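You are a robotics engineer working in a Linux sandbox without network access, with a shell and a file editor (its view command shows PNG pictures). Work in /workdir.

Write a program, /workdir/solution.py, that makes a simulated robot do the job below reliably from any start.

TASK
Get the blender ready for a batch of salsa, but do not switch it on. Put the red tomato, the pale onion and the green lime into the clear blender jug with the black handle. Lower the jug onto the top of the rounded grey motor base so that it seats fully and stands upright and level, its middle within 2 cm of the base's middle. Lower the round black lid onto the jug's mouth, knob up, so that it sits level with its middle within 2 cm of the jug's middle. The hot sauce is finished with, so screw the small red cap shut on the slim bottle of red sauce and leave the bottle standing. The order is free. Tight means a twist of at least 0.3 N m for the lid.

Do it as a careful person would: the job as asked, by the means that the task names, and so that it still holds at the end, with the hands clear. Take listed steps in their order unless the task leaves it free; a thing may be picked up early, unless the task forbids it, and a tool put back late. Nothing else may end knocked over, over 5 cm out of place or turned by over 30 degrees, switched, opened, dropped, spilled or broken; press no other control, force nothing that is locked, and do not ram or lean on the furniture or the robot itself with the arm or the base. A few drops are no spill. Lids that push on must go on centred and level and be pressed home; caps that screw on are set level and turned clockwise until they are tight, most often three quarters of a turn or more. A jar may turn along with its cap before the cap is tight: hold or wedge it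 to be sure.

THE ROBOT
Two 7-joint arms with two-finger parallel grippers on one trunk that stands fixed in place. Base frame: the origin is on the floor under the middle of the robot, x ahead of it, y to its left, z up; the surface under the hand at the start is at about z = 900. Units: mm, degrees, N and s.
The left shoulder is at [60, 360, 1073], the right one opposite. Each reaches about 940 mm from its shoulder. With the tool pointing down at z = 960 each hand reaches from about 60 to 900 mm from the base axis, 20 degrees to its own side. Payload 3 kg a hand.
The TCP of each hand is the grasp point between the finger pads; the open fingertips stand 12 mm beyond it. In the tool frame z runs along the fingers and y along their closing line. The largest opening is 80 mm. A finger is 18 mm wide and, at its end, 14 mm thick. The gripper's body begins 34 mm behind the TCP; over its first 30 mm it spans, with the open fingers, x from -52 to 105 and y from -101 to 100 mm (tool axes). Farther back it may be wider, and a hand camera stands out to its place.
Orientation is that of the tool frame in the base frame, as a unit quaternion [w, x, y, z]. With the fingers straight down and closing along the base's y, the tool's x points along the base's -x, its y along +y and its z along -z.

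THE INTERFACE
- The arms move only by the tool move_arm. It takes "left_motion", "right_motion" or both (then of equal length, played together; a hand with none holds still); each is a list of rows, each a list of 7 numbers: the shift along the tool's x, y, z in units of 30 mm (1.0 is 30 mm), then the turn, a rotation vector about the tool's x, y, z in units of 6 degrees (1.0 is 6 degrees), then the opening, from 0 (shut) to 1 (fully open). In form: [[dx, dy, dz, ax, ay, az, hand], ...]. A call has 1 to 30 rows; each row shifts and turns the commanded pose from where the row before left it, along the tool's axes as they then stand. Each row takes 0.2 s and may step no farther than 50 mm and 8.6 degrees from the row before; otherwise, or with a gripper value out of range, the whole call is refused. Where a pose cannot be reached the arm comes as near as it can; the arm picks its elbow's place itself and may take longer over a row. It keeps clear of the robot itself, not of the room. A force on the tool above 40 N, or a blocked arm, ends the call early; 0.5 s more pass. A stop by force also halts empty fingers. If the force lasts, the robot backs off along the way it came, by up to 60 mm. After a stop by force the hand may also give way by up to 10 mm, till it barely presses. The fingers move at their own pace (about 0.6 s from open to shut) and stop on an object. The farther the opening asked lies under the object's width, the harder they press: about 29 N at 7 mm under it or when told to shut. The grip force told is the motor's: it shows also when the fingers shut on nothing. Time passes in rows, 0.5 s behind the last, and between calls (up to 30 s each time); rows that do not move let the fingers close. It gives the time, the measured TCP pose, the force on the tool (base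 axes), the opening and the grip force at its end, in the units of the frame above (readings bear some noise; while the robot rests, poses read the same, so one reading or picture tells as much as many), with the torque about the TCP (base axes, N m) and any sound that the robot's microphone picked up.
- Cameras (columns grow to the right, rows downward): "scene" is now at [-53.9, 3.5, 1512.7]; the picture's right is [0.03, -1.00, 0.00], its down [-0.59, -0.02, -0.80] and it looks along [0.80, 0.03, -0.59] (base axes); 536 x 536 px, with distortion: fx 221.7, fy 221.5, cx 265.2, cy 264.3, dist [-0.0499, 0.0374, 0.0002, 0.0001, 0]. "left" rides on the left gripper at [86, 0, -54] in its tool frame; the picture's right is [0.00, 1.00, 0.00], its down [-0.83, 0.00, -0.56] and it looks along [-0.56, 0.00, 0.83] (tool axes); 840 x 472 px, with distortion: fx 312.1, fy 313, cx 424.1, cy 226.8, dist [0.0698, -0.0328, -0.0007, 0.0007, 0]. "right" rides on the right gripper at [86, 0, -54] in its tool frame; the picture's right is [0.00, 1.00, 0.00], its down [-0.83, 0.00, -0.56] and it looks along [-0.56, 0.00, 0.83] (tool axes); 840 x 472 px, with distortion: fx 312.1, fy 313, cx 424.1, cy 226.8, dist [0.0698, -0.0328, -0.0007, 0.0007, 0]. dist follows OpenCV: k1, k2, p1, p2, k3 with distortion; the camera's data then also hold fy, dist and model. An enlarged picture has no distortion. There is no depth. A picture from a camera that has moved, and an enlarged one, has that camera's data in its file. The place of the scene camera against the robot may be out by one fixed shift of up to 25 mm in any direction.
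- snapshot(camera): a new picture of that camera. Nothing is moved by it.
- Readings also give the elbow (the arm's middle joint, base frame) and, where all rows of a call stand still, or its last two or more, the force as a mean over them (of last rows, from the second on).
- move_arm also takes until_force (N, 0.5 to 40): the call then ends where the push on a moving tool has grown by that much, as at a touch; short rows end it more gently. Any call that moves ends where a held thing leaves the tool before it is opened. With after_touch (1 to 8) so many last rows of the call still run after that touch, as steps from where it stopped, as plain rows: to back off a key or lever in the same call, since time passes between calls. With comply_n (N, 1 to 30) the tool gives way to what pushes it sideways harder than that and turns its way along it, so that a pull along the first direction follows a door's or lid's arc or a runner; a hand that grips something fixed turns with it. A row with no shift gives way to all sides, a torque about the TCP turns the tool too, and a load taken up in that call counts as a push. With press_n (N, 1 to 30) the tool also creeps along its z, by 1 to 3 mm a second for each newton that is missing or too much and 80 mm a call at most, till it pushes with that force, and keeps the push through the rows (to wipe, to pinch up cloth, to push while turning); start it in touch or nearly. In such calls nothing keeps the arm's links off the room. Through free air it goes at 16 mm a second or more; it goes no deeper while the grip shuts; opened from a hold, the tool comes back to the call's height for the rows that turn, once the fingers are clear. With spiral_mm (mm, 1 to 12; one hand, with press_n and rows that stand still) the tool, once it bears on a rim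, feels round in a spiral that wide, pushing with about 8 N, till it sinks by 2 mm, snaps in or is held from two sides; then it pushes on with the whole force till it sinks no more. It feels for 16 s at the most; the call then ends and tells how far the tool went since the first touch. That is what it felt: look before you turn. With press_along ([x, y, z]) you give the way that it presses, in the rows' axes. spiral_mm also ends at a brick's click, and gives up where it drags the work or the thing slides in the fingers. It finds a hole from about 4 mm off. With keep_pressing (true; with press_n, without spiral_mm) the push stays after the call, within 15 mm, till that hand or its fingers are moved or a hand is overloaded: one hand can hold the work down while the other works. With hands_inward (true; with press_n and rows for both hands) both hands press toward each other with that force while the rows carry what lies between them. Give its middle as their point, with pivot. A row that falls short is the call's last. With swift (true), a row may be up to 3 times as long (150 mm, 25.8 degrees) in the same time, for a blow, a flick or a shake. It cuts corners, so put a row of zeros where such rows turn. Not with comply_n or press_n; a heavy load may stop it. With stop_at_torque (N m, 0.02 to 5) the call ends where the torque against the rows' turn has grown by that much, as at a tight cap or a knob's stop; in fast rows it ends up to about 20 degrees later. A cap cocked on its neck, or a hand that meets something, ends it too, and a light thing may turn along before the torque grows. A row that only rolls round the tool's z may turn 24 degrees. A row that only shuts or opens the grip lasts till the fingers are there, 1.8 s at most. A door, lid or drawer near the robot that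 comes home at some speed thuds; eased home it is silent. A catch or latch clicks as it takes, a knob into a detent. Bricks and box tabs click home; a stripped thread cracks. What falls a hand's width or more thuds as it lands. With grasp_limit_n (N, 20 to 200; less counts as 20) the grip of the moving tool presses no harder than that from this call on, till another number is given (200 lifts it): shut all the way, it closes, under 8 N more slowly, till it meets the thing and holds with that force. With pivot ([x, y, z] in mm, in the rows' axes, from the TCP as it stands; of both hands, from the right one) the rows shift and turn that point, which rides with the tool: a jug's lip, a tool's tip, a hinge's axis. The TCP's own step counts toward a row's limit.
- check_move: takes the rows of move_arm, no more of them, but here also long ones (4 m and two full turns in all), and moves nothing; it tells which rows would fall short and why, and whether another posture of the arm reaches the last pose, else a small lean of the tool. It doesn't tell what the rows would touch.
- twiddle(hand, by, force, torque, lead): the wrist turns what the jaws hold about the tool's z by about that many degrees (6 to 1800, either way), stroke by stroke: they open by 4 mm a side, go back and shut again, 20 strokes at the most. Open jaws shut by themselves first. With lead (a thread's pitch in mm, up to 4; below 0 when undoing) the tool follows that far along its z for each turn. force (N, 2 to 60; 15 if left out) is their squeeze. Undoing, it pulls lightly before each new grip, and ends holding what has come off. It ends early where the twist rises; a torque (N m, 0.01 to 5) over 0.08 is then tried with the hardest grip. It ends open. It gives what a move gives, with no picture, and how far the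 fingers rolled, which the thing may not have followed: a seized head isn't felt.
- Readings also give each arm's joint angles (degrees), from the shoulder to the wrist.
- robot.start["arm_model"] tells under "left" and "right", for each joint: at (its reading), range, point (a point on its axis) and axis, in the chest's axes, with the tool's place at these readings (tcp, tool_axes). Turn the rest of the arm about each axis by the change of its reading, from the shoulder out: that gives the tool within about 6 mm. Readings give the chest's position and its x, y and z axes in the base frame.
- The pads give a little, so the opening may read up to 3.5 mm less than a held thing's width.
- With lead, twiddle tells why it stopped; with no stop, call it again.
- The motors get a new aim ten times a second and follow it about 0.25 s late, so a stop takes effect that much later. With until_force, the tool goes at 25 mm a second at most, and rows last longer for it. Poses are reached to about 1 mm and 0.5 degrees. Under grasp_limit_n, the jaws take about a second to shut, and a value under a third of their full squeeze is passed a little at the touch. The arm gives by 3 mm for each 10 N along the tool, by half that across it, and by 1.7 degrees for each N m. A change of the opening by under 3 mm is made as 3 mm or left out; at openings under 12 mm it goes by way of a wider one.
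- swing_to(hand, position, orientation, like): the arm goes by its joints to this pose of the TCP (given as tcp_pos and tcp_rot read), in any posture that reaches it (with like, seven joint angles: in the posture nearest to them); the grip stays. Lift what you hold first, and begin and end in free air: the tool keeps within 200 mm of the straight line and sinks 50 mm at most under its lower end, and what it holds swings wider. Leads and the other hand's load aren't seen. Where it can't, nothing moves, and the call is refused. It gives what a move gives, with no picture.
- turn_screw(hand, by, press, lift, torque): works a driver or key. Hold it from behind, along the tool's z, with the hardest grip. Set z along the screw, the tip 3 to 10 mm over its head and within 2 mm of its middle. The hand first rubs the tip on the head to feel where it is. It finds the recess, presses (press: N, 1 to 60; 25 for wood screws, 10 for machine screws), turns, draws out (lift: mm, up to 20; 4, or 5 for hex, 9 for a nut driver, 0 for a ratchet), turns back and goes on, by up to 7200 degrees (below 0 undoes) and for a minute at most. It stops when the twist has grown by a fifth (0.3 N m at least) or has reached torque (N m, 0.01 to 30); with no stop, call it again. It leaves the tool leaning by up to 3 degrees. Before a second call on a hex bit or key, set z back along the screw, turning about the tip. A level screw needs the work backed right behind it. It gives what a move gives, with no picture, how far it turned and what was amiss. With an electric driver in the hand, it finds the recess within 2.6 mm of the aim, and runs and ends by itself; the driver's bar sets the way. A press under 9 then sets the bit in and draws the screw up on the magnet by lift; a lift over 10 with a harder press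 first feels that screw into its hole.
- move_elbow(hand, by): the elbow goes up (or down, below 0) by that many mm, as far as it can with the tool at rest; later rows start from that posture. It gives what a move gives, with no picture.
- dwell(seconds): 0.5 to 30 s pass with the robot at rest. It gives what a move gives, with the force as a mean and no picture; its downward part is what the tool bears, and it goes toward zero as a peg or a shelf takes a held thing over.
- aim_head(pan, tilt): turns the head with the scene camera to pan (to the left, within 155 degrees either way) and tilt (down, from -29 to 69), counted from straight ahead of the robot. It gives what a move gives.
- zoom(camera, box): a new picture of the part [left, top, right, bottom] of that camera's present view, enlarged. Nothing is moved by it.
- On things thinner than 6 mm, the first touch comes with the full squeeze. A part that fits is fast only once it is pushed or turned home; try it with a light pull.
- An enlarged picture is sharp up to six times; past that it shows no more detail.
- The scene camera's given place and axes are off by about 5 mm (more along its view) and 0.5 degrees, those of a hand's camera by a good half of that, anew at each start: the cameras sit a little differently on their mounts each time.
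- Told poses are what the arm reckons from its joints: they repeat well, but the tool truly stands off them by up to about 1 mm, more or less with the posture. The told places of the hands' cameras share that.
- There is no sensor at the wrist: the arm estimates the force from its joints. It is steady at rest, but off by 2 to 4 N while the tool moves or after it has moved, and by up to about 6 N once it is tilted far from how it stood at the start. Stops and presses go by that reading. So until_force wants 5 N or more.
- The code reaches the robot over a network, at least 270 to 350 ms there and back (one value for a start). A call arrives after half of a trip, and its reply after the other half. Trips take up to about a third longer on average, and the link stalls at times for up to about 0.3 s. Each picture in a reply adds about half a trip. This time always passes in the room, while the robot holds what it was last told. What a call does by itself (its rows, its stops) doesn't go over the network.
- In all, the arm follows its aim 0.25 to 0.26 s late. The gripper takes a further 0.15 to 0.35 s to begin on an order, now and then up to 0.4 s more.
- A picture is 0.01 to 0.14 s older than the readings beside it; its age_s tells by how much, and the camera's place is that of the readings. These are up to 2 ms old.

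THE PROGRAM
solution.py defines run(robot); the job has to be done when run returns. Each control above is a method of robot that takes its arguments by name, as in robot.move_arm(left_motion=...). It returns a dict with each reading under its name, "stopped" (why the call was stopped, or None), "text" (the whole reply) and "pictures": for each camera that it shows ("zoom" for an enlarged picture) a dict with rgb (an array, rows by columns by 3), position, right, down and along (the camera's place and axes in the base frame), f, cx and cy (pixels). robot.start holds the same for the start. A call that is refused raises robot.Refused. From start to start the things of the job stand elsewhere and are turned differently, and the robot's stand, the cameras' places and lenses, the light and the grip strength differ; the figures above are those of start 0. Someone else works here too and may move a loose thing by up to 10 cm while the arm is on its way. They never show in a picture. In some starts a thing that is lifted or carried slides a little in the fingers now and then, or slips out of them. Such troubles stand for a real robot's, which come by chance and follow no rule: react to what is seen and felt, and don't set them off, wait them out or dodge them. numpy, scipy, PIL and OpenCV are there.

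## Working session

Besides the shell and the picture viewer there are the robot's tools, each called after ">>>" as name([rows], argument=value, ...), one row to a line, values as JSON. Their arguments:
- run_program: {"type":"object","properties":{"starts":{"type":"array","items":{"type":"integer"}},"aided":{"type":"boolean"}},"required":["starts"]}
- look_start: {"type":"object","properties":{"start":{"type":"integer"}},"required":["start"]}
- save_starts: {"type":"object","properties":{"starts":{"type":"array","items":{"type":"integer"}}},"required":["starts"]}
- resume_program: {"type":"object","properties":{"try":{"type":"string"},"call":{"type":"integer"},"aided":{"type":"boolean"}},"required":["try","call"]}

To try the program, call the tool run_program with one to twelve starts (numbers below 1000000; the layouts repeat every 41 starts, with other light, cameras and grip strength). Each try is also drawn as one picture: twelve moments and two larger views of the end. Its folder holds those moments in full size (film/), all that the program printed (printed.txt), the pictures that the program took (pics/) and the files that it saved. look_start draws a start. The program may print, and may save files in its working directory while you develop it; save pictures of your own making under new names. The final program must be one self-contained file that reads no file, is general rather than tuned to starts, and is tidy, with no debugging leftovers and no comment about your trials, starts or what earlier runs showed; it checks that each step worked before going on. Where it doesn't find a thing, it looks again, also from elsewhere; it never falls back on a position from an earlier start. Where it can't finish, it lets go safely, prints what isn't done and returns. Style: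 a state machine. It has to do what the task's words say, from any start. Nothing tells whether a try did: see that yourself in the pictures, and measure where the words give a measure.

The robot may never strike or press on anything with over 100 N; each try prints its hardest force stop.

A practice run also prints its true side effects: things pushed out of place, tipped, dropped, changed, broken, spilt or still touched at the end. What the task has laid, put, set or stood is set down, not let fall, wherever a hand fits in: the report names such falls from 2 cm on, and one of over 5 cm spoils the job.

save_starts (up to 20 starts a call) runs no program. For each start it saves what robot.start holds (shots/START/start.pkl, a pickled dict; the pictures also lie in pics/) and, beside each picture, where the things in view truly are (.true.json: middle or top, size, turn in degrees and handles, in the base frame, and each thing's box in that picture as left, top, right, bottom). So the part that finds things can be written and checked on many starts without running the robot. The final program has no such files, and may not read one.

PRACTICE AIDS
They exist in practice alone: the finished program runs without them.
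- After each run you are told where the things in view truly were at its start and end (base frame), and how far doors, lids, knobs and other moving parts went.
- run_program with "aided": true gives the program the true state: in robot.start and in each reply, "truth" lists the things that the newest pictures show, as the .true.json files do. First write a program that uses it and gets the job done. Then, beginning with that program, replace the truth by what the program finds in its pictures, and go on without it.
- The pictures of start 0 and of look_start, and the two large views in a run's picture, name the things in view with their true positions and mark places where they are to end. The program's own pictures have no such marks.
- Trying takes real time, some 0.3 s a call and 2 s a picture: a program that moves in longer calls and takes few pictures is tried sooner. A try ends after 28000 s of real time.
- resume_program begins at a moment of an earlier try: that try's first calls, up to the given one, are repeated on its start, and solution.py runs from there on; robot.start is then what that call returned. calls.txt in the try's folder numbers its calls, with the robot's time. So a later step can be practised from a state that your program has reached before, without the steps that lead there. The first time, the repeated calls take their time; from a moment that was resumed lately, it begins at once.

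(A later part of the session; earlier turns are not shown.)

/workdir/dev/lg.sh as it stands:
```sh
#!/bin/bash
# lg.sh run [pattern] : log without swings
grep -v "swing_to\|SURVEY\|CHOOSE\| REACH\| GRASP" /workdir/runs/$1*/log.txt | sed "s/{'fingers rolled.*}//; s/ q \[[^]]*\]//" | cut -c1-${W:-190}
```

>>> run_program(starts=[0,6,7,8,9,10], aided=true)

```text
start 0: the program ran to its end; ended at 531 s after 265 calls; force stops 0; side effects: none; picture: runs/025_start0/film.png
truly, at the start (base frame, mm): tomato middle [522.0, -209.0, 925.0], turned 128.0 degrees; blender jug middle [663.0, 152.0, 1003.0], turned -90.0 degrees; onion middle [499.0, 9.0, 939.0], turned -109.0 degrees; lime middle [491.0, -109.0, 923.0], turned -28.0 degrees; blender middle [706.0, -102.0, 975.0], turned -101.0 degrees; blender lid middle [495.0, 204.0, 919.0], turned 97.0 degrees; hot sauce bottle middle [815.0, -246.0, 991.0], turned 56.0 degrees; microwave time dial middle [483.0, 362.0, 1057.0], turned to 0.0 degrees (shut 0.0, open 330.0)
truly, at the end (base frame, mm): tomato middle [725.0, -116.0, 1167.0], turned -74.0 degrees; blender jug middle [682.0, -114.0, 1153.0], turned -144.0 degrees; onion middle [686.0, -114.0, 1119.0], turned -22.0 degrees; lime middle [735.0, -81.0, 1131.0], turned 124.0 degrees; blender middle [706.0, -102.0, 975.0], turned -101.0 degrees; blender lid middle [703.0, -98.0, 1262.0], turned 99.0 degrees; hot sauce bottle middle [824.0, -257.0, 991.0], turned 54.0 degrees; microwave time dial middle [483.0, 362.0, 1057.0], turned to 0.0 degrees (shut 0.0, open 330.0)
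truly, parts that move: microwave time dial turns from 0 (shut) to 330 (open) degrees: 0 at the start, 0 to 0 on the way, 0 at the end; blender drive turns from 0 (shut) to 180 (open) degrees: -0 at the start, -0 to -0 on the way, 0 at the end; blender speed dial turns from 0 (shut) to 120 (open) degrees: 0 at the start, 0 to 0 on the way, 0 at the end; microwave start button slides from 0 (shut) to 2 (open) mm: -0 at the start, -0 to -0 on the way, -0 at the end; microwave stop button slides from 0 (shut) to 2 (open) mm: -0 at the start, -0 to -0 on the way, -0 at the end; microwave door turns from 0 (shut) to 100 (open) degrees: 0 at the start, 0 to 0 on the way, 0 at the end; microwave turntable turns from 0 (shut) to 90 (open) degrees: 0 at the start, 0 to 0 on the way, 0 at the end; right steel cupboard sliding door slides from 0 (shut) to 440 (open) mm: 0 at the start, 0 to 0 on the way, 0 at the end
reach: the bottle is not where it was expected
reach: the bottle has moved
The blender is ready and the sauce is shut.

start 6: the program ran to its end; ended at 514 s after 242 calls; force stops 0; side effects: none; picture: runs/025_start6/film.png
truly, at the start (base frame, mm): tomato middle [449.0, -232.0, 925.0], turned -123.0 degrees; blender jug middle [746.0, 134.0, 1003.0], turned -90.0 degrees; onion middle [522.0, -3.0, 939.0], turned -179.0 degrees; lime middle [566.0, -140.0, 923.0], turned 123.0 degrees; blender middle [754.0, -132.0, 975.0], turned -169.0 degrees; blender lid middle [460.0, 150.0, 919.0], turned 35.0 degrees; hot sauce bottle middle [557.0, -285.0, 991.0], turned 133.0 degrees; microwave time dial middle [433.0, 311.0, 1057.0], turned to 0.0 degrees (shut 0.0, open 330.0); microwave start button middle [442.0, 289.0, 949.0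], slid to -0.0 (shut 0.0, open 2.0); blender drive middle [754.0, -132.0, 1046.0], turned to -0.0 degrees (shut 0.0, open 180.0); microwave stop button middle [442.0, 333.0, 949.0], slid to -0.0 (shut 0.0, open 2.0)
truly, at the end (base frame, mm): tomato middle [737.0, -115.0, 1168.0], turned 87.0 degrees; blender jug middle [734.0, -137.0, 1153.0], turned -171.0 degrees; onion middle [738.0, -140.0, 1119.0], turned -57.0 degrees; lime middle [791.0, -123.0, 1147.0], turned -24.0 degrees; blender middle [754.0, -132.0, 975.0], turned -169.0 degrees; blender lid middle [758.0, -133.0, 1262.0], turned -14.0 degrees; hot sauce bottle middle [558.0, -290.0, 991.0], turned 123.0 degrees; microwave time dial middle [433.0, 311.0, 1057.0], turned to 0.0 degrees (shut 0.0, open 330.0); lid middle [558.0, -290.0, 1078.0], turned 7.0 degrees; microwave door middle [458.0, 556.0, 1051.0], turned to 0.0 degrees (shut 0.0, open 100.0)
truly, parts that move: microwave time dial turns from 0 (shut) to 330 (open) degrees: 0 at the start, 0 to 0 on the way, 0 at the end; microwave start button slides from 0 (shut) to 2 (open) mm: -0 at the start, -0 to -0 on the way, -0 at the end; blender drive turns from 0 (shut) to 180 (open) degrees: -0 at the start, -0 to -0 on the way, -0 at the end; microwave stop button slides from 0 (shut) to 2 (open) mm: -0 at the start, -0 to -0 on the way, -0 at the end; microwave door turns from 0 (shut) to 100 (open) degrees: 0 at the start, 0 to 0 on the way, 0 at the end; blender speed dial turns from 0 (shut) to 120 (open) degrees: 0 at the start, 0 to 0 on the way, 0 at the end; microwave turntable turns from 0 (shut) to 90 (open) degrees: 0 at the start, 0 to 0 on the way, 0 at the end; right steel cupboard sliding door slides from 0 (shut) to 440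 (open) mm: 0 at the start, 0 to 0 on the way, 0 at the end
carry: the motor base has moved
carry: the motor base has moved
carry: the tomato is not in the hand
The blender is ready and the sauce is shut.

start 7: the program ran to its end; ended at 586 s after 271 calls; force stops 0; side effects: lime broken; picture: runs/025_start7/film.png
truly, at the start (base frame, mm): tomato middle [403.0, -207.0, 925.0], turned 93.0 degrees; blender jug middle [649.0, 238.0, 1003.0], turned -90.0 degrees; onion middle [466.0, 58.0, 939.0], turned 14.0 degrees; lime middle [479.0, -180.0, 923.0], turned -79.0 degrees; blender middle [644.0, -57.0, 975.0], turned 28.0 degrees; blender lid middle [457.0, 264.0, 919.0], turned 75.0 degrees; hot sauce bottle middle [807.0, -170.0, 991.0], turned -125.0 degrees; blender drive middle [644.0, -57.0, 1046.0], turned to 0.0 degrees (shut 0.0, open 180.0); microwave time dial middle [433.0, 412.0, 1057.0], turned to 0.0 degrees (shut 0.0, open 330.0); blender speed dial middle [688.0, -139.0, 985.0], turned to 0.0 degrees (shut 0.0, open 120.0)
truly, at the end (base frame, mm): tomato middle [655.0, -86.0, 1158.0], turned -165.0 degrees; blender jug middle [624.0, -76.0, 1153.0], turned -139.0 degrees; onion middle [663.0, -55.0, 1119.0], turned -131.0 degrees; lime middle [610.0, -77.0, 1127.0], turned 96.0 degrees; blender middle [644.0, -57.0, 975.0], turned 28.0 degrees; blender lid middle [642.0, -59.0, 1262.0], turned 51.0 degrees; hot sauce bottle middle [807.0, -179.0, 991.0], turned -79.0 degrees; microwave time dial middle [433.0, 412.0, 1057.0], turned to 0.0 degrees (shut 0.0, open 330.0)
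truly, parts that move: blender drive turns from 0 (shut) to 180 (open) degrees: 0 at the start, 0 to 0 on the way, -0 at the end; microwave time dial turns from 0 (shut) to 330 (open) degrees: 0 at the start, 0 to 0 on the way, 0 at the end; blender speed dial turns from 0 (shut) to 120 (open) degrees: 0 at the start, 0 to 0 on the way, 0 at the end; microwave start button slides from 0 (shut) to 2 (open) mm: -0 at the start, -0 to -0 on the way, -0 at the end; microwave stop button slides from 0 (shut) to 2 (open) mm: -0 at the start, -0 to -0 on the way, -0 at the end; microwave door turns from 0 (shut) to 100 (open) degrees: 0 at the start, 0 to 0 on the way, 0 at the end; microwave turntable turns from 0 (shut) to 90 (open) degrees: 0 at the start, 0 to 0 on the way, 0 at the end; right steel cupboard sliding door slides from 0 (shut) to 440 (open) mm: 0 at the start, 0 to 0 on the way, 0 at the end
carry: the bottle is not in the hand
reach: the jug is not where it was expected
The blender is ready and the sauce is shut.

start 8: the program ran to its end; ended at 527 s after 236 calls; force stops 0; side effects: none; picture: runs/025_start8/film.png
truly, at the start (base frame, mm): tomato middle [536.0, -189.0, 925.0], turned 171.0 degrees; blender jug middle [830.0, 194.0, 1003.0], turned -90.0 degrees; onion middle [551.0, -7.0, 939.0], turned -130.0 degrees; lime middle [627.0, -137.0, 923.0], turned -42.0 degrees; blender middle [821.0, -92.0, 975.0], turned -108.0 degrees; blender lid middle [554.0, 186.0, 919.0], turned 14.0 degrees; hot sauce bottle middle [711.0, -257.0, 991.0], turned 142.0 degrees; microwave time dial middle [533.0, 362.0, 1057.0], turned to 0.0 degrees (shut 0.0, open 330.0); microwave start button middle [542.0, 340.0, 949.0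], slid to -0.0 (shut 0.0, open 2.0)
truly, at the end (base frame, mm): tomato middle [843.0, -115.0, 1161.0], turned -40.0 degrees; blender jug middle [800.0, -103.0, 1153.0], turned -159.0 degrees; onion middle [838.0, -78.0, 1118.0], turned 3.0 degrees; lime middle [793.0, -117.0, 1134.0], turned 111.0 degrees; blender middle [821.0, -92.0, 975.0], turned -108.0 degrees; blender lid middle [823.0, -94.0, 1262.0], turned -21.0 degrees; hot sauce bottle middle [710.0, -257.0, 991.0], turned 127.0 degrees; microwave time dial middle [533.0, 362.0, 1057.0], turned to 0.0 degrees (shut 0.0, open 330.0)
truly, parts that move: microwave time dial turns from 0 (shut) to 330 (open) degrees: 0 at the start, 0 to 0 on the way, 0 at the end; microwave start button slides from 0 (shut) to 2 (open) mm: -0 at the start, -0 to -0 on the way, -0 at the end; blender drive turns from 0 (shut) to 180 (open) degrees: -0 at the start, -0 to -0 on the way, -0 at the end; blender speed dial turns from 0 (shut) to 120 (open) degrees: 0 at the start, 0 to 0 on the way, 0 at the end; microwave stop button slides from 0 (shut) to 2 (open) mm: -0 at the start, -0 to -0 on the way, -0 at the end; microwave door turns from 0 (shut) to 100 (open) degrees: 0 at the start, 0 to 0 on the way, 0 at the end; microwave turntable turns from 0 (shut) to 90 (open) degrees: 0 at the start, 0 to 0 on the way, 0 at the end; right steel cupboard sliding door slides from 0 (shut) to 440 (open) mm: 0 at the start, 0 to 0 on the way, 0 at the end
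The blender is ready and the sauce is shut.

start 9: the program ran to its end; ended at 693 s after 353 calls; force stops 0; side effects: none; picture: runs/025_start9/film.png
truly, at the start (base frame, mm): tomato middle [520.0, -314.0, 925.0], turned 90.0 degrees; blender jug middle [681.0, 138.0, 1003.0], turned -90.0 degrees; onion middle [429.0, -55.0, 939.0], turned -81.0 degrees; lime middle [446.0, -176.0, 923.0], turned -168.0 degrees; blender middle [615.0, -158.0, 975.0], turned -74.0 degrees; blender lid middle [525.0, 137.0, 919.0], turned 1.0 degrees; hot sauce bottle middle [597.0, -316.0, 991.0], turned 61.0 degrees; microwave time dial middle [433.0, 311.0, 1057.0], turned to 0.0 degrees (shut 0.0, open 330.0); blender drive middle [615.0, -158.0, 1046.0], turned to -0.0 degrees (shut 0.0, open 180.0); blender speed dial middle [526.0, -184.0, 985.0], turned to 0.0 degrees (shut 0.0, open 120.0); microwave start button middle [442.0, 289.0, 949.0], slid to -0.0 (shut 0.0, open 2.0)
truly, at the end (base frame, mm): tomato middle [586.0, -173.0, 1162.0], turned -89.0 degrees; blender jug middle [592.0, -168.0, 1153.0], turned -163.0 degrees; onion middle [625.0, -178.0, 1119.0], turned 134.0 degrees; lime middle [598.0, -127.0, 1131.0], turned 7.0 degrees; blender middle [615.0, -158.0, 975.0], turned -74.0 degrees; blender lid middle [615.0, -161.0, 1262.0], turned -5.0 degrees; hot sauce bottle middle [596.0, -317.0, 991.0], turned 82.0 degrees; microwave time dial middle [433.0, 311.0, 1057.0], turned to 0.0 degrees (shut 0.0, open 330.0); lid middle [596.0, -317.0, 1078.0], turned 16.0 degrees; microwave door middle [458.0, 556.0, 1051.0], turned to 0.0 degrees (shut 0.0, open 100.0)
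truly, parts that move: microwave time dial turns from 0 (shut) to 330 (open) degrees: 0 at the start, 0 to 0 on the way, 0 at the end; blender drive turns from 0 (shut) to 180 (open) degrees: -0 at the start, -0 to -0 on the way, -0 at the end; blender speed dial turns from 0 (shut) to 120 (open) degrees: 0 at the start, 0 to 0 on the way, 0 at the end; microwave start button slides from 0 (shut) to 2 (open) mm: -0 at the start, -0 to -0 on the way, -0 at the end; microwave door turns from 0 (shut) to 100 (open) degrees: 0 at the start, 0 to 0 on the way, 0 at the end; microwave stop button slides from 0 (shut) to 2 (open) mm: -0 at the start, -0 to -0 on the way, -0 at the end; microwave turntable turns from 0 (shut) to 90 (open) degrees: 0 at the start, 0 to 0 on the way, 0 at the end; right steel cupboard sliding door slides from 0 (shut) to 440 (open) mm: 0 at the start, 0 to 0 on the way, 0 at the end
carry: the tomato is not in the hand
seat: the cap did not find its seat
The blender is ready and the sauce is shut.

start 10: the program ran to its end; ended at 605 s after 296 calls; force stops 0; side effects: none; picture: runs/025_start10/film.png
truly, at the start (base frame, mm): tomato middle [496.0, -238.0, 925.0], turned 163.0 degrees; blender jug middle [692.0, 118.0, 1003.0], turned -90.0 degrees; onion middle [490.0, -20.0, 939.0], turned -90.0 degrees; lime middle [505.0, -149.0, 923.0], turned 162.0 degrees; blender middle [670.0, -140.0, 975.0], turned -90.0 degrees; blender lid middle [531.0, 158.0, 919.0], turned 178.0 degrees; hot sauce bottle middle [693.0, -303.0, 991.0], turned 163.0 degrees; blender drive middle [670.0, -140.0, 1046.0], turned to -0.0 degrees (shut 0.0, open 180.0); blender speed dial middle [577.0, -140.0, 985.0], turned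 to 0.0 degrees (shut 0.0, open 120.0); microwave time dial middle [483.0, 312.0, 1057.0], turned to 0.0 degrees (shut 0.0, open 330.0)
truly, at the end (base frame, mm): tomato middle [682.0, -111.0, 1162.0], turned -27.0 degrees; blender jug middle [646.0, -151.0, 1153.0], turned -159.0 degrees; onion middle [685.0, -154.0, 1120.0], turned 124.0 degrees; lime middle [634.0, -134.0, 1135.0], turned -14.0 degrees; blender middle [670.0, -140.0, 975.0], turned -90.0 degrees; blender lid middle [669.0, -142.0, 1262.0], turned 157.0 degrees; hot sauce bottle middle [693.0, -301.0, 991.0], turned 163.0 degrees; microwave time dial middle [483.0, 312.0, 1057.0], turned to 0.0 degrees (shut 0.0, open 330.0)
truly, parts that move: blender drive turns from 0 (shut) to 180 (open) degrees: -0 at the start, -0 to -0 on the way, 0 at the end; blender speed dial turns from 0 (shut) to 120 (open) degrees: 0 at the start, 0 to 0 on the way, 0 at the end; microwave time dial turns from 0 (shut) to 330 (open) degrees: 0 at the start, 0 to 0 on the way, 0 at the end; microwave start button slides from 0 (shut) to 2 (open) mm: -0 at the start, -0 to -0 on the way, -0 at the end; microwave stop button slides from 0 (shut) to 2 (open) mm: -0 at the start, -0 to -0 on the way, -0 at the end; microwave door turns from 0 (shut) to 100 (open) degrees: 0 at the start, 0 to 0 on the way, 0 at the end; microwave turntable turns from 0 (shut) to 90 (open) degrees: 0 at the start, 0 to 0 on the way, 0 at the end; right steel cupboard sliding door slides from 0 (shut) to 440 (open) mm: 0 at the start, 0 to 0 on the way, 0 at the end
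carry: the tomato is not in the hand
carry: the tomato is not in the hand
carry: the tomato is not in the hand
The blender is ready and the sauce is shut.
```

```bash
cd /workdir; export W=150; for s in 6 9 10; do echo == $s; dev/lg.sh 025_start$s | grep -B5 "TROUBLE carry the tomato" | grep -v "CARRY\|^--" | cut -c1-140; done; echo == lime; dev/lg.sh 025_start7 | grep -A12 "PLAN.* lime" | grep move_arm | tail -4;  dev/lg.sh 025_start7 | grep -B6 "TROUBLE carry the bottle"
```

```text
== 6
148  315.0     move_arm right [ 448.2 -230.6  950.2] op 63.2 gf 2.1 F [ 1.8 -0.2 -0.5]    
149  319.7     move_arm right [ 450.7 -235.  1323.1] op 63.2 gf 2.1 F [2.9 0.  1.3]    
150  326.6     move_arm right [ 709.5 -147.4 1324.6] op 63.2 gf 1.9 F [ 2.7 -0.3 -2.4]    
151  328.1     move_arm right [ 756.6 -131.5 1297.8] op 62.6 gf 0.0 F [ 1.2 -0.9  0.4]  stopped in row 3 (right hand): the held thing left t
152  329.3     move_arm right [ 756.6 -131.6 1297.7] op 62.6 gf 0.0 F [ 0.4 -0.9  0. ]    
152  329.3 TROUBLE carry the tomato is not in the hand
== 9
 97  220.5     move_arm right [ 516.6 -315.4  928.9] op 64.0 gf 0.8 F [-1.7 -0.9  0. ]    
 98  222.2     move_arm right [ 516.6 -315.4  928.9] op 67.1 gf 0.0 F [-1.5 -0.9  0. ]    
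 99  223.9     move_arm right [ 516.6 -315.4  928.8] op 63.6 gf 1.8 F [-1.7 -0.8 -0.1]    
100  225.3     move_arm right [ 516.7 -315.8  950.3] op 63.2 gf 0.2 F [ 0.1 -1.1 -1.9]    
100  225.3 TROUBLE carry the tomato is not in the hand
== 10
195  424.0     move_arm right [ 494.9 -238.7  928.6] op 62.5 gf 2.3 F [-1.5 -1.4  1.4]    
196  425.5     move_arm right [ 495.3 -238.7  951.2] op 62.5 gf 2.6 F [-1.3 -0.5  0. ]    
197  426.8     move_arm right [ 494.5 -239.1  996.6] op 61.8 gf 0.1 F [-1.6 -0.4 -1. ]  stopped in row 3 (right hand): the held thing left t
198  428.1     move_arm right [ 494.5 -239.   996.6] op 61.8 gf 0.0 F [-1.8 -0.4 -0.6]    
198  428.1 TROUBLE carry the tomato is not in the hand
214  456.6     move_arm right [ 514.  -221.7  928.3] op 67.0 gf 0.1 F [-0.4 -0.4  1.6]    
215  458.4     move_arm right [ 514.  -221.7  928.3] op 63.6 gf 1.4 F [-0.4 -0.5  1.7]  stopped in row 2 (right hand): the held thing left t
216  459.6     move_arm right [ 514.  -221.7  928.3] op 63.6 gf 2.0 F [-0.4 -0.5  1.8]    
217  461.1     move_arm right [ 514.1 -222.1  950. ] op 63.3 gf 0.2 F [-0.3 -1.  -1.4]    
217  461.1 TROUBLE carry the tomato is not in the hand
239  498.5     move_arm right [ 500.3 -218.2  928.6] op 62.2 gf 2.7 F [-1.7 -0.3  0.5]  stopped in row 2 (right hand): the held thing left t
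240  499.7     move_arm right [ 500.3 -218.2  928.6] op 62.5 gf 3.0 F [-1.8 -0.1  0.5]    
241  501.1     move_arm right [ 500.2 -218.5  951.3] op 61.8 gf 0.1 F [-1.8 -2.2  0.8]  stopped in row 3 (right hand): the held thing left t
242  502.3     move_arm right [ 500.2 -218.4  951.3] op 61.8 gf 0.1 F [-1.8 -2.2  0.8]    
242  502.3 TROUBLE carry the tomato is not in the hand
== lime
206  452.2     move_arm right [ 478.8 -181.2  945. ] op 44.8 gf 34.0 F [ 0.3  2.1 -2.2]    
207  456.9     move_arm right [ 478.  -179.9 1309.4] op 44.8 gf 34.1 F [ 0.4  0.5 -1.7]    
208  463.8     move_arm right [ 598.9  -80.4 1310.5] op 44.8 gf 33.9 F [-0.2  1.  -1.2]    
209  465.4     move_arm right [ 643.6  -57.6 1285.7] op 44.8 gf 33.6 F [ 1.2  1.3 -0.3]    
 12   50.5   SEE bottle 0.53 at [ 805.7 -170.5  900. ] moved [-0.4 -0.2  0. ] err [-1.3 -0.5  0. ] tilt 0
 13   53.0     move_arm right [ 805.9 -170.1 1068.7] op 21.1 gf 43.6 F [0.1 1.8 0.5]    
 13   53.0 CARRY
 14   54.5     move_arm right [ 806.  -170.4 1089.8] op 21.1 gf 44.4 F [-0.3  0.9 -2.9]    
 15   56.1     move_arm right [ 740.9 -187.  1123. ] op 0.0 gf 33.8 F [-0.9  0.9 -0.5]  stopped in row 4 (right hand): the held thing left the tool; t
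 16   57.5     move_arm right [ 740.9 -186.6 1122.9] op 0.0 gf 34.0 F [-0.9  0.7 -0.3]    
 16   57.5 TROUBLE carry the bottle is not in the hand
```

```bash
cd /workdir; export W=170; dev/lg.sh 025_start6 | grep -B3 "TROUBLE carry the motor" | grep -v FOUND; echo; dev/lg.sh 025_start0 | grep -B5 "TROUBLE" | grep -v move_arm; echo;  dev/lg.sh 025_start9 | grep -A32 "PLAN.* cap ->" | grep -v "FOUND\|CONF" | cut -c1-130 | head -34;  dev/lg.sh 025_start9 | grep "SEE neck\|SEE slide cap"
```

```text
 23   67.1   SEARCH base 1 0.70 [701. -15. 900.] true [ 754. -132.  900.]
 23   67.1   CONF base 0.40
 23   67.1 TROUBLE carry the motor base has moved
--
 47  115.4   SEARCH base 1 0.92 [ 757.2 -131.5  900. ] true [ 754. -132.  900.]
 47  115.4   CONF base 0.01
 47  115.4 TROUBLE carry the motor base has moved

180  359.0   FOUND lid[ 0 -1  0] jug[1 1 0] base[-4  3  0] bottle[1 1 0] lost set()
180  359.0   CONF lid 0.00 lid 0.39 jug 0.70 jug 0.60 bottle 0.60 bottle 0.60
180  359.0 PLAN jug bottle -> held left cost 10 lean None place [ 462.4 -140.7  987. ] end None cpu 1
185  369.3   SEE bottle side 0.58 at [ 460.3 -164.1  900. ] moved [ -2.9 -18.4   0. ] err [ -1.7 -17.1   0. ] tilt 0
185  369.3 TROUBLE reach the bottle is not where it was expected
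--
232  474.8   SEE cap on 0.76 at [ 461.8 -147.   900. ] moved [-1.6 -1.8  0. ] err [-0.2 -1.   0. ] tilt 0
234  478.6   SEE cap on 0.64 at [ 462.5 -144.4  900. ] moved [0.8 2.6 0. ] err [0.5 1.6 0. ] tilt 0
236  481.4   SEE cap on 0.75 at [ 463.9 -137.5  900. ] moved [1.3 6.9 0. ] err [1.9 8.5 0. ] tilt 0
236  481.4 TROUBLE reach the bottle has moved

177  374.7 PLAN jug cap -> bottle right cost 51 lean -25.0 place [ 700.  -301.3  918.2] end [ 412.4   41.5 1101.2] cpu 2
181  385.3     move_arm right [ 719.1 -334.2  999.6] op 51.5 gf 0.1 F [-0.3 -0.7 -0.8]    
182  385.3   SEE cap top 0.83 at [ 701.  -299.5  900. ] moved [1.  1.8 0. ] err [1.  0.5 0. ] tilt 0
183  389.3     move_arm right [ 706.8 -310.7  945.9] op 51.5 gf 0.0 F [ 0.6 -0.8  0.3]    
184  389.3   SEE cap top 0.82 at [ 702.3 -302.1  900. ] moved [ 1.3 -2.6  0. ] err [ 2.3 -2.1  0. ] tilt 0
185  391.8     move_arm right [ 702.7 -301.7  918.4] op 51.5 gf 0.0 F [ 1.5 -2.5 -0.2]    
186  391.8   SEE cap top 0.66 at [ 702.3 -301.9  900. ] moved [0.  0.2 0. ] err [ 2.3 -1.9  0. ] tilt 0
187  394.0     move_arm right [ 702.7 -301.8  918.5] op 26.5 gf 30.1 F [ 1.4 -2.4  0. ]    
187  394.0 CARRY
188  395.4     move_arm right [ 702.  -302.4  939.8] op 26.5 gf 30.4 F [ 0.6 -0.5 -0.7]    
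189  395.4   SEE slide cap 0.77 drop 1.0 belief err [ 2.  -2.3 -0.4] tilt 1
190  400.8     move_arm right [ 509.1 -319.4 1274.1] op 26.5 gf 29.4 F [ 1.5 -0.7 -0.6]    
191  400.8   SEE slide cap 0.73 drop 1.0 belief err [ 1.1 -3.4 -0.1] tilt 1
192  405.7     move_arm right [ 378.7    3.9 1274.5] op 26.5 gf 29.7 F [ 0.5 -1.7 -1.4]    
193  405.7   SEE slide cap 0.76 drop 1.5 belief err [ 2.7 -3.1  0.3] tilt 0
194  408.7     move_arm right [ 412.5   41.8 1124.4] op 26.5 gf 30.1 F [ 1.4 -1.   0.3]    
195  408.7   SEE slide cap 0.75 drop 1.0 belief err [ 1.6 -3.2  0.2] tilt 1
195  408.7 SEAT
196  408.7   SEE neck 0.57 at [412.7  42.8 900. ] moved [0.3 1.3 0. ] err [0.7 0.8 0. ] tilt 0
197  411.1     move_arm right [ 414.    43.1 1106.8] op 26.5 gf 30.4 F [ 0.1 -2.  -0.1]    
198  412.8     move_arm right [ 413.5   42.6 1101.3] op 26.5 gf 29.9 F [ 1.4 -0.7  0.2]  stopped in row 5 (right hand): the force 
199  413.8     move_arm right [ 412.9   42.5 1105.4] op 26.5 gf 29.9 F [ 0.5 -1.9 -1.5]    
200  414.8     move_arm right [ 411.9   41.4 1106.9] op 26.5 gf 30.0 F [ 1.2 -1.5  0. ]    
201  416.5     move_arm right [ 411.7   41.7 1101.3] op 26.5 gf 30.1 F [ 1.  -1.2  1.3]  stopped in row 4 (right hand): the force 
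202  417.5     move_arm right [ 411.7   41.7 1106.1] op 26.5 gf 30.4 F [ 0.8 -0.5 -0.8]    
203  418.5     move_arm right [ 413.5   41.6 1106.4] op 26.5 gf 29.8 F [ 0.7 -0.6 -0.8]    
204  420.2     move_arm right [ 414.    41.4 1101.3] op 26.5 gf 29.5 F [ 1.8 -0.4  0.8]  stopped in row 4 (right hand): the force 
205  421.2     move_arm right [ 413.7   41.3 1106.1] op 26.5 gf 30.5 F [ 0.4 -0.9 -1.3]    
206  422.2     move_arm right [ 413.3   42.4 1105.9] op 26.5 gf 30.1 F [ 1.5 -1.  -0.6]    
207  423.9     move_arm right [ 414.4   42.7 1101.4] op 26.5 gf 30.7 F [ 0.7 -0.5  0.8]  stopped in row 4 (right hand): the force 
208  425.0     move_arm right [ 413.9   43.  1105.9] op 26.5 gf 30.0 F [ 1.7 -0.8 -1.2]    
209  426.2     move_arm right [ 413.3   44.  1106.2] op 26.5 gf 30.2 F [ 1.8 -1.8 -0.6]    
210  427.9     move_arm right [ 413.3   43.9 1101.3] op 26.5 gf 29.9 F [ 0.9 -2.3  0.8]  stopped in row 4 (right hand): the force 
--
189  395.4   SEE slide cap 0.77 drop 1.0 belief err [ 2.  -2.3 -0.4] tilt 1
191  400.8   SEE slide cap 0.73 drop 1.0 belief err [ 1.1 -3.4 -0.1] tilt 1
193  405.7   SEE slide cap 0.76 drop 1.5 belief err [ 2.7 -3.1  0.3] tilt 0
195  408.7   SEE slide cap 0.75 drop 1.0 belief err [ 1.6 -3.2  0.2] tilt 1
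196  408.7   SEE neck 0.57 at [412.7  42.8 900. ] moved [0.3 1.3 0. ] err [0.7 0.8 0. ] tilt 0
278  528.6   SEE slide cap 0.79 drop 1.0 belief err [ 0.7 -1.4 -0.2] tilt 1
280  533.9   SEE slide cap 0.80 drop 0.0 belief err [ 1.7 -2.2 -1.3] tilt 1
282  538.9   SEE slide cap 0.75 drop 1.5 belief err [ 1.9 -2.2 -0.1] tilt 0
284  541.9   SEE slide cap 0.76 drop 1.0 belief err [ 1.1 -0.9 -0.7] tilt 0
285  541.9   SEE neck 0.58 at [412.4  43.5 900. ] moved [-0.3  0.7  0. ] err [0.4 1.5 0. ] tilt 0
```

```bash
cd /workdir; export W=125; dev/lg.sh 025_start10 | awk '$1>=186 && $1<=272' | grep "PLAN\|SEE tom\|gf [1-9]\|gf 0.[5-9]" | cut -c1-125; for s in 0 6 7 8 9; do echo == $s; dev/lg.sh 025_start$s | grep -A22 "PLAN.* tomato" | grep "PLAN.*tomato\|op 6[0-5].* gf " | cut -c1-85 | head -7; done
```

```text
187  411.1   SEE tomato 0.73 at [ 494.1 -239.   900. ] moved [-0.9 -0.2  0. ] err [-1.9 -1.   0. ] tilt 0
188  413.3     move_arm right [ 494.9 -238.7  928.8] op 64.0 gf 0.7 F [-1.4 -1.5  1.5]    
190  416.6     move_arm right [ 494.9 -238.7  928.7] op 63.3 gf 1.7 F [-1.3 -1.6  1.2]  stopped in row 2 (right hand): the he
191  417.9     move_arm right [ 494.9 -238.7  928.7] op 63.3 gf 1.1 F [-1.4 -1.6  1.1]    
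193  421.4     move_arm right [ 494.9 -238.7  928.7] op 62.9 gf 1.7 F [-1.1 -1.7  1.5]    
195  424.0     move_arm right [ 494.9 -238.7  928.6] op 62.5 gf 2.3 F [-1.5 -1.4  1.4]    
196  425.5     move_arm right [ 495.3 -238.7  951.2] op 62.5 gf 2.6 F [-1.3 -0.5  0. ]    
203  434.4 PLAN cap tomato -> jug right cost 38 lean 30.0 place [ 513.4 -223.   928.7] end [ 668.7 -142.1 1259. ] cpu 3
208  446.7   SEE tomato 0.80 at [ 516.1 -222.6  900. ] moved [1.8 0.8 0. ] err [ 0.1 -0.6  0. ] tilt 0
210  450.6   SEE tomato 0.75 at [ 515.6 -223.1  900. ] moved [-0.5 -0.5  0. ] err [-0.4 -1.1  0. ] tilt 0
212  453.2   SEE tomato 0.65 at [ 516.7 -223.5  900. ] moved [ 1.1 -0.4  0. ] err [ 0.7 -1.5  0. ] tilt 0
213  455.3     move_arm right [ 514.  -221.7  928.2] op 64.0 gf 0.9 F [-0.3 -0.4  1.7]    
215  458.4     move_arm right [ 514.  -221.7  928.3] op 63.6 gf 1.4 F [-0.4 -0.5  1.7]  stopped in row 2 (right hand): the he
216  459.6     move_arm right [ 514.  -221.7  928.3] op 63.6 gf 2.0 F [-0.4 -0.5  1.8]    
224  471.4 PLAN cap tomato -> jug right cost 35 lean -15.0 place [ 503.3 -219.   928.9] end [ 668.2 -141.9 1266.9] cpu 2
228  480.3   SEE tomato 0.55 at [ 506.9 -217.6  900. ] moved [3.1 1.3 0. ] err [3.9 0.4 0. ] tilt 0
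230  484.3   SEE tomato 0.57 at [ 501.2 -218.4  900. ] moved [-5.7 -0.8  0. ] err [-1.8 -0.4  0. ] tilt 0
232  486.9   SEE tomato 0.72 at [ 501.  -218.1  900. ] moved [-0.2  0.2  0. ] err [-2.  -0.1  0. ] tilt 0
233  489.1     move_arm right [ 500.3 -218.2  928.9] op 64.0 gf 0.7 F [-1.7 -0.3  0.7]    
235  491.6     move_arm right [ 500.3 -218.2  928.8] op 63.6 gf 1.5 F [-1.7 -0.4  0.3]    
237  494.6     move_arm right [ 500.3 -218.2  928.6] op 62.9 gf 1.5 F [-1.7 -0.1  0.6]    
239  498.5     move_arm right [ 500.3 -218.2  928.6] op 62.2 gf 2.7 F [-1.7 -0.3  0.5]  stopped in row 2 (right hand): the he
240  499.7     move_arm right [ 500.3 -218.2  928.6] op 62.5 gf 3.0 F [-1.8 -0.1  0.5]    
248  510.4 PLAN cap tomato -> jug right cost 34 lean -15.0 place [ 505.1 -215.9  928.9] end [ 667.8 -141.6 1266.7] cpu 2
252  519.3   SEE tomato 0.56 at [ 507.1 -215.1  900. ] moved [1.6 1.  0. ] err [ 0.1 -0.1  0. ] tilt 0
254  523.3   SEE tomato 0.54 at [ 504.6 -214.3  900. ] moved [-2.6  0.8  0. ] err [-2.4  0.7  0. ] tilt 0
256  525.9   SEE tomato 0.70 at [ 504.6 -214.5  900. ] moved [ 0.  -0.2  0. ] err [-2.4  0.5  0. ] tilt 0
259  531.7     move_arm right [ 504.2 -213.4  929.5] op 62.2 gf 3.2 F [-1.5 -0.8  1.5]    
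260  533.1     move_arm right [ 504.1 -214.7  950.2] op 61.8 gf 2.9 F [-0.5 -0.3  0.1]    
261  537.7     move_arm right [ 506.2 -216.2 1316.9] op 61.8 gf 2.2 F [ 0.  -1.  -1.9]    
262  544.5     move_arm right [ 666.9 -141.2 1315.3] op 61.8 gf 2.5 F [-1.5 -0.6 -0.9]    
263  545.8     move_arm right [ 668.8 -141.9 1290.5] op 61.8 gf 2.5 F [-0.8 -0.1 -0.7]    
265  548.6     move_arm right [ 667.7 -142.1 1267.3] op 61.8 gf 3.2 F [0.1 0.2 0.4]    
271  556.5 PLAN cap lid -> jug right cost 16 lean 12.0 place [528.8 156.3 940.1] end [ 669.  -142.6 1295.1] cpu 2
== 0
 81  175.4 PLAN jug tomato -> jug right cost 36 lean 0.0 place [ 520.4 -207.9  929. ]
 90  193.8     move_arm right [ 522.8 -209.2  929. ] op 64.4 gf 1.1 F [ 0.7 -0.7  1.9
 92  196.5     move_arm right [ 522.8 -209.2  929. ] op 64.0 gf 1.9 F [ 0.8 -0.8  2. 
 93  197.9     move_arm right [ 521.4 -209.4  950.5] op 64.4 gf 1.6 F [-0.1 -0.8 -1.9
 94  202.6     move_arm right [ 518.5 -208.3 1315.2] op 64.4 gf 2.0 F [-1.  -1.6 -0.9
 95  209.4     move_arm right [ 656.  -117.8 1316.8] op 64.4 gf 1.9 F [-2.4 -2.5  0.1
 96  210.8     move_arm right [ 701.  -100.4 1291.1] op 64.4 gf 1.9 F [-0.6 -3.2 -0.1
== 6
134  289.6 PLAN jug tomato -> jug right cost 41 lean 0.0 place [ 451.  -233.3  929. ]
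143  307.2     move_arm right [ 448.4 -231.7  929.3] op 64.2 gf 0.4 F [ 1.4 -0.7  0.1
145  310.2     move_arm right [ 448.4 -231.7  929.3] op 63.7 gf 1.2 F [ 1.4 -0.7  0.2
147  313.6     move_arm right [ 448.4 -231.6  929.4] op 63.2 gf 2.4 F [ 1.4 -0.4  0.3
148  315.0     move_arm right [ 448.2 -230.6  950.2] op 63.2 gf 2.1 F [ 1.8 -0.2 -0.5
149  319.7     move_arm right [ 450.7 -235.  1323.1] op 63.2 gf 2.1 F [2.9 0.  1.3]  
150  326.6     move_arm right [ 709.5 -147.4 1324.6] op 63.2 gf 1.9 F [ 2.7 -0.3 -2.4
== 7
219  481.2 PLAN cap tomato -> jug right cost 33 lean 15.0 place [ 401.5 -207.9  928.9
228  499.1     move_arm right [ 402.5 -206.7  928.2] op 64.0 gf 0.0 F [-1.   0.5 -0.4
230  502.5     move_arm right [ 402.4 -206.7  928.2] op 64.0 gf 0.0 F [-1.1  0.5 -0.3
232  506.2     move_arm right [ 402.5 -206.7  928.3] op 61.0 gf 2.8 F [-0.9  0.6 -0.6
233  507.6     move_arm right [ 402.  -207.2  950.5] op 61.0 gf 3.1 F [-0.9  0.9 -2.5
234  512.5     move_arm right [ 401.3 -208.5 1333.7] op 61.0 gf 3.9 F [-0.9 -0.6 -2.2
235  519.1     move_arm right [ 598.7  -81.8 1332.1] op 61.0 gf 3.4 F [-0.1 -0.6 -1.6
== 8
 86  209.8 PLAN jug tomato -> jug right cost 39 lean 0.0 place [ 534.2 -189.7  929. ]
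 95  227.2     move_arm right [ 538.  -188.   929.4] op 64.2 gf 0.5 F [0.4 0.3 0.7]  
 97  230.2     move_arm right [ 538.  -188.   929.4] op 63.5 gf 1.1 F [0.4 0.2 0.5]  
 99  233.7     move_arm right [ 538.  -188.   929.4] op 63.1 gf 1.4 F [0.7 0.2 0.4]  
101  236.9     move_arm right [ 538.  -188.   929.3] op 61.6 gf 4.5 F [0.2 0.3 0.1]  
102  238.2     move_arm right [ 538.  -188.   929.3] op 61.6 gf 4.7 F [0.2 0.4 0.1]  
103  239.6     move_arm right [ 538.7 -188.3  950.5] op 61.6 gf 5.4 F [1.8 2.  0.3]  
== 9
 88  203.0 PLAN jug tomato -> jug right cost 36 lean -15.0 place [ 516.3 -317.   928.
 97  220.5     move_arm right [ 516.6 -315.4  928.9] op 64.0 gf 0.8 F [-1.7 -0.9  0. 
 99  223.9     move_arm right [ 516.6 -315.4  928.8] op 63.6 gf 1.8 F [-1.7 -0.8 -0.1
100  225.3     move_arm right [ 516.7 -315.8  950.3] op 63.2 gf 0.2 F [ 0.1 -1.1 -1.9
106  233.4 PLAN jug tomato -> jug right cost 38 lean -15.0 place [ 517.9 -319.4  928.
115  252.7     move_arm right [ 522.4 -316.4  928.9] op 64.4 gf 0.3 F [-0.6 -0.7  0.5
117  256.2     move_arm right [ 522.3 -316.5  928.8] op 63.2 gf 2.8 F [-0.3 -0.9 -0.3
```

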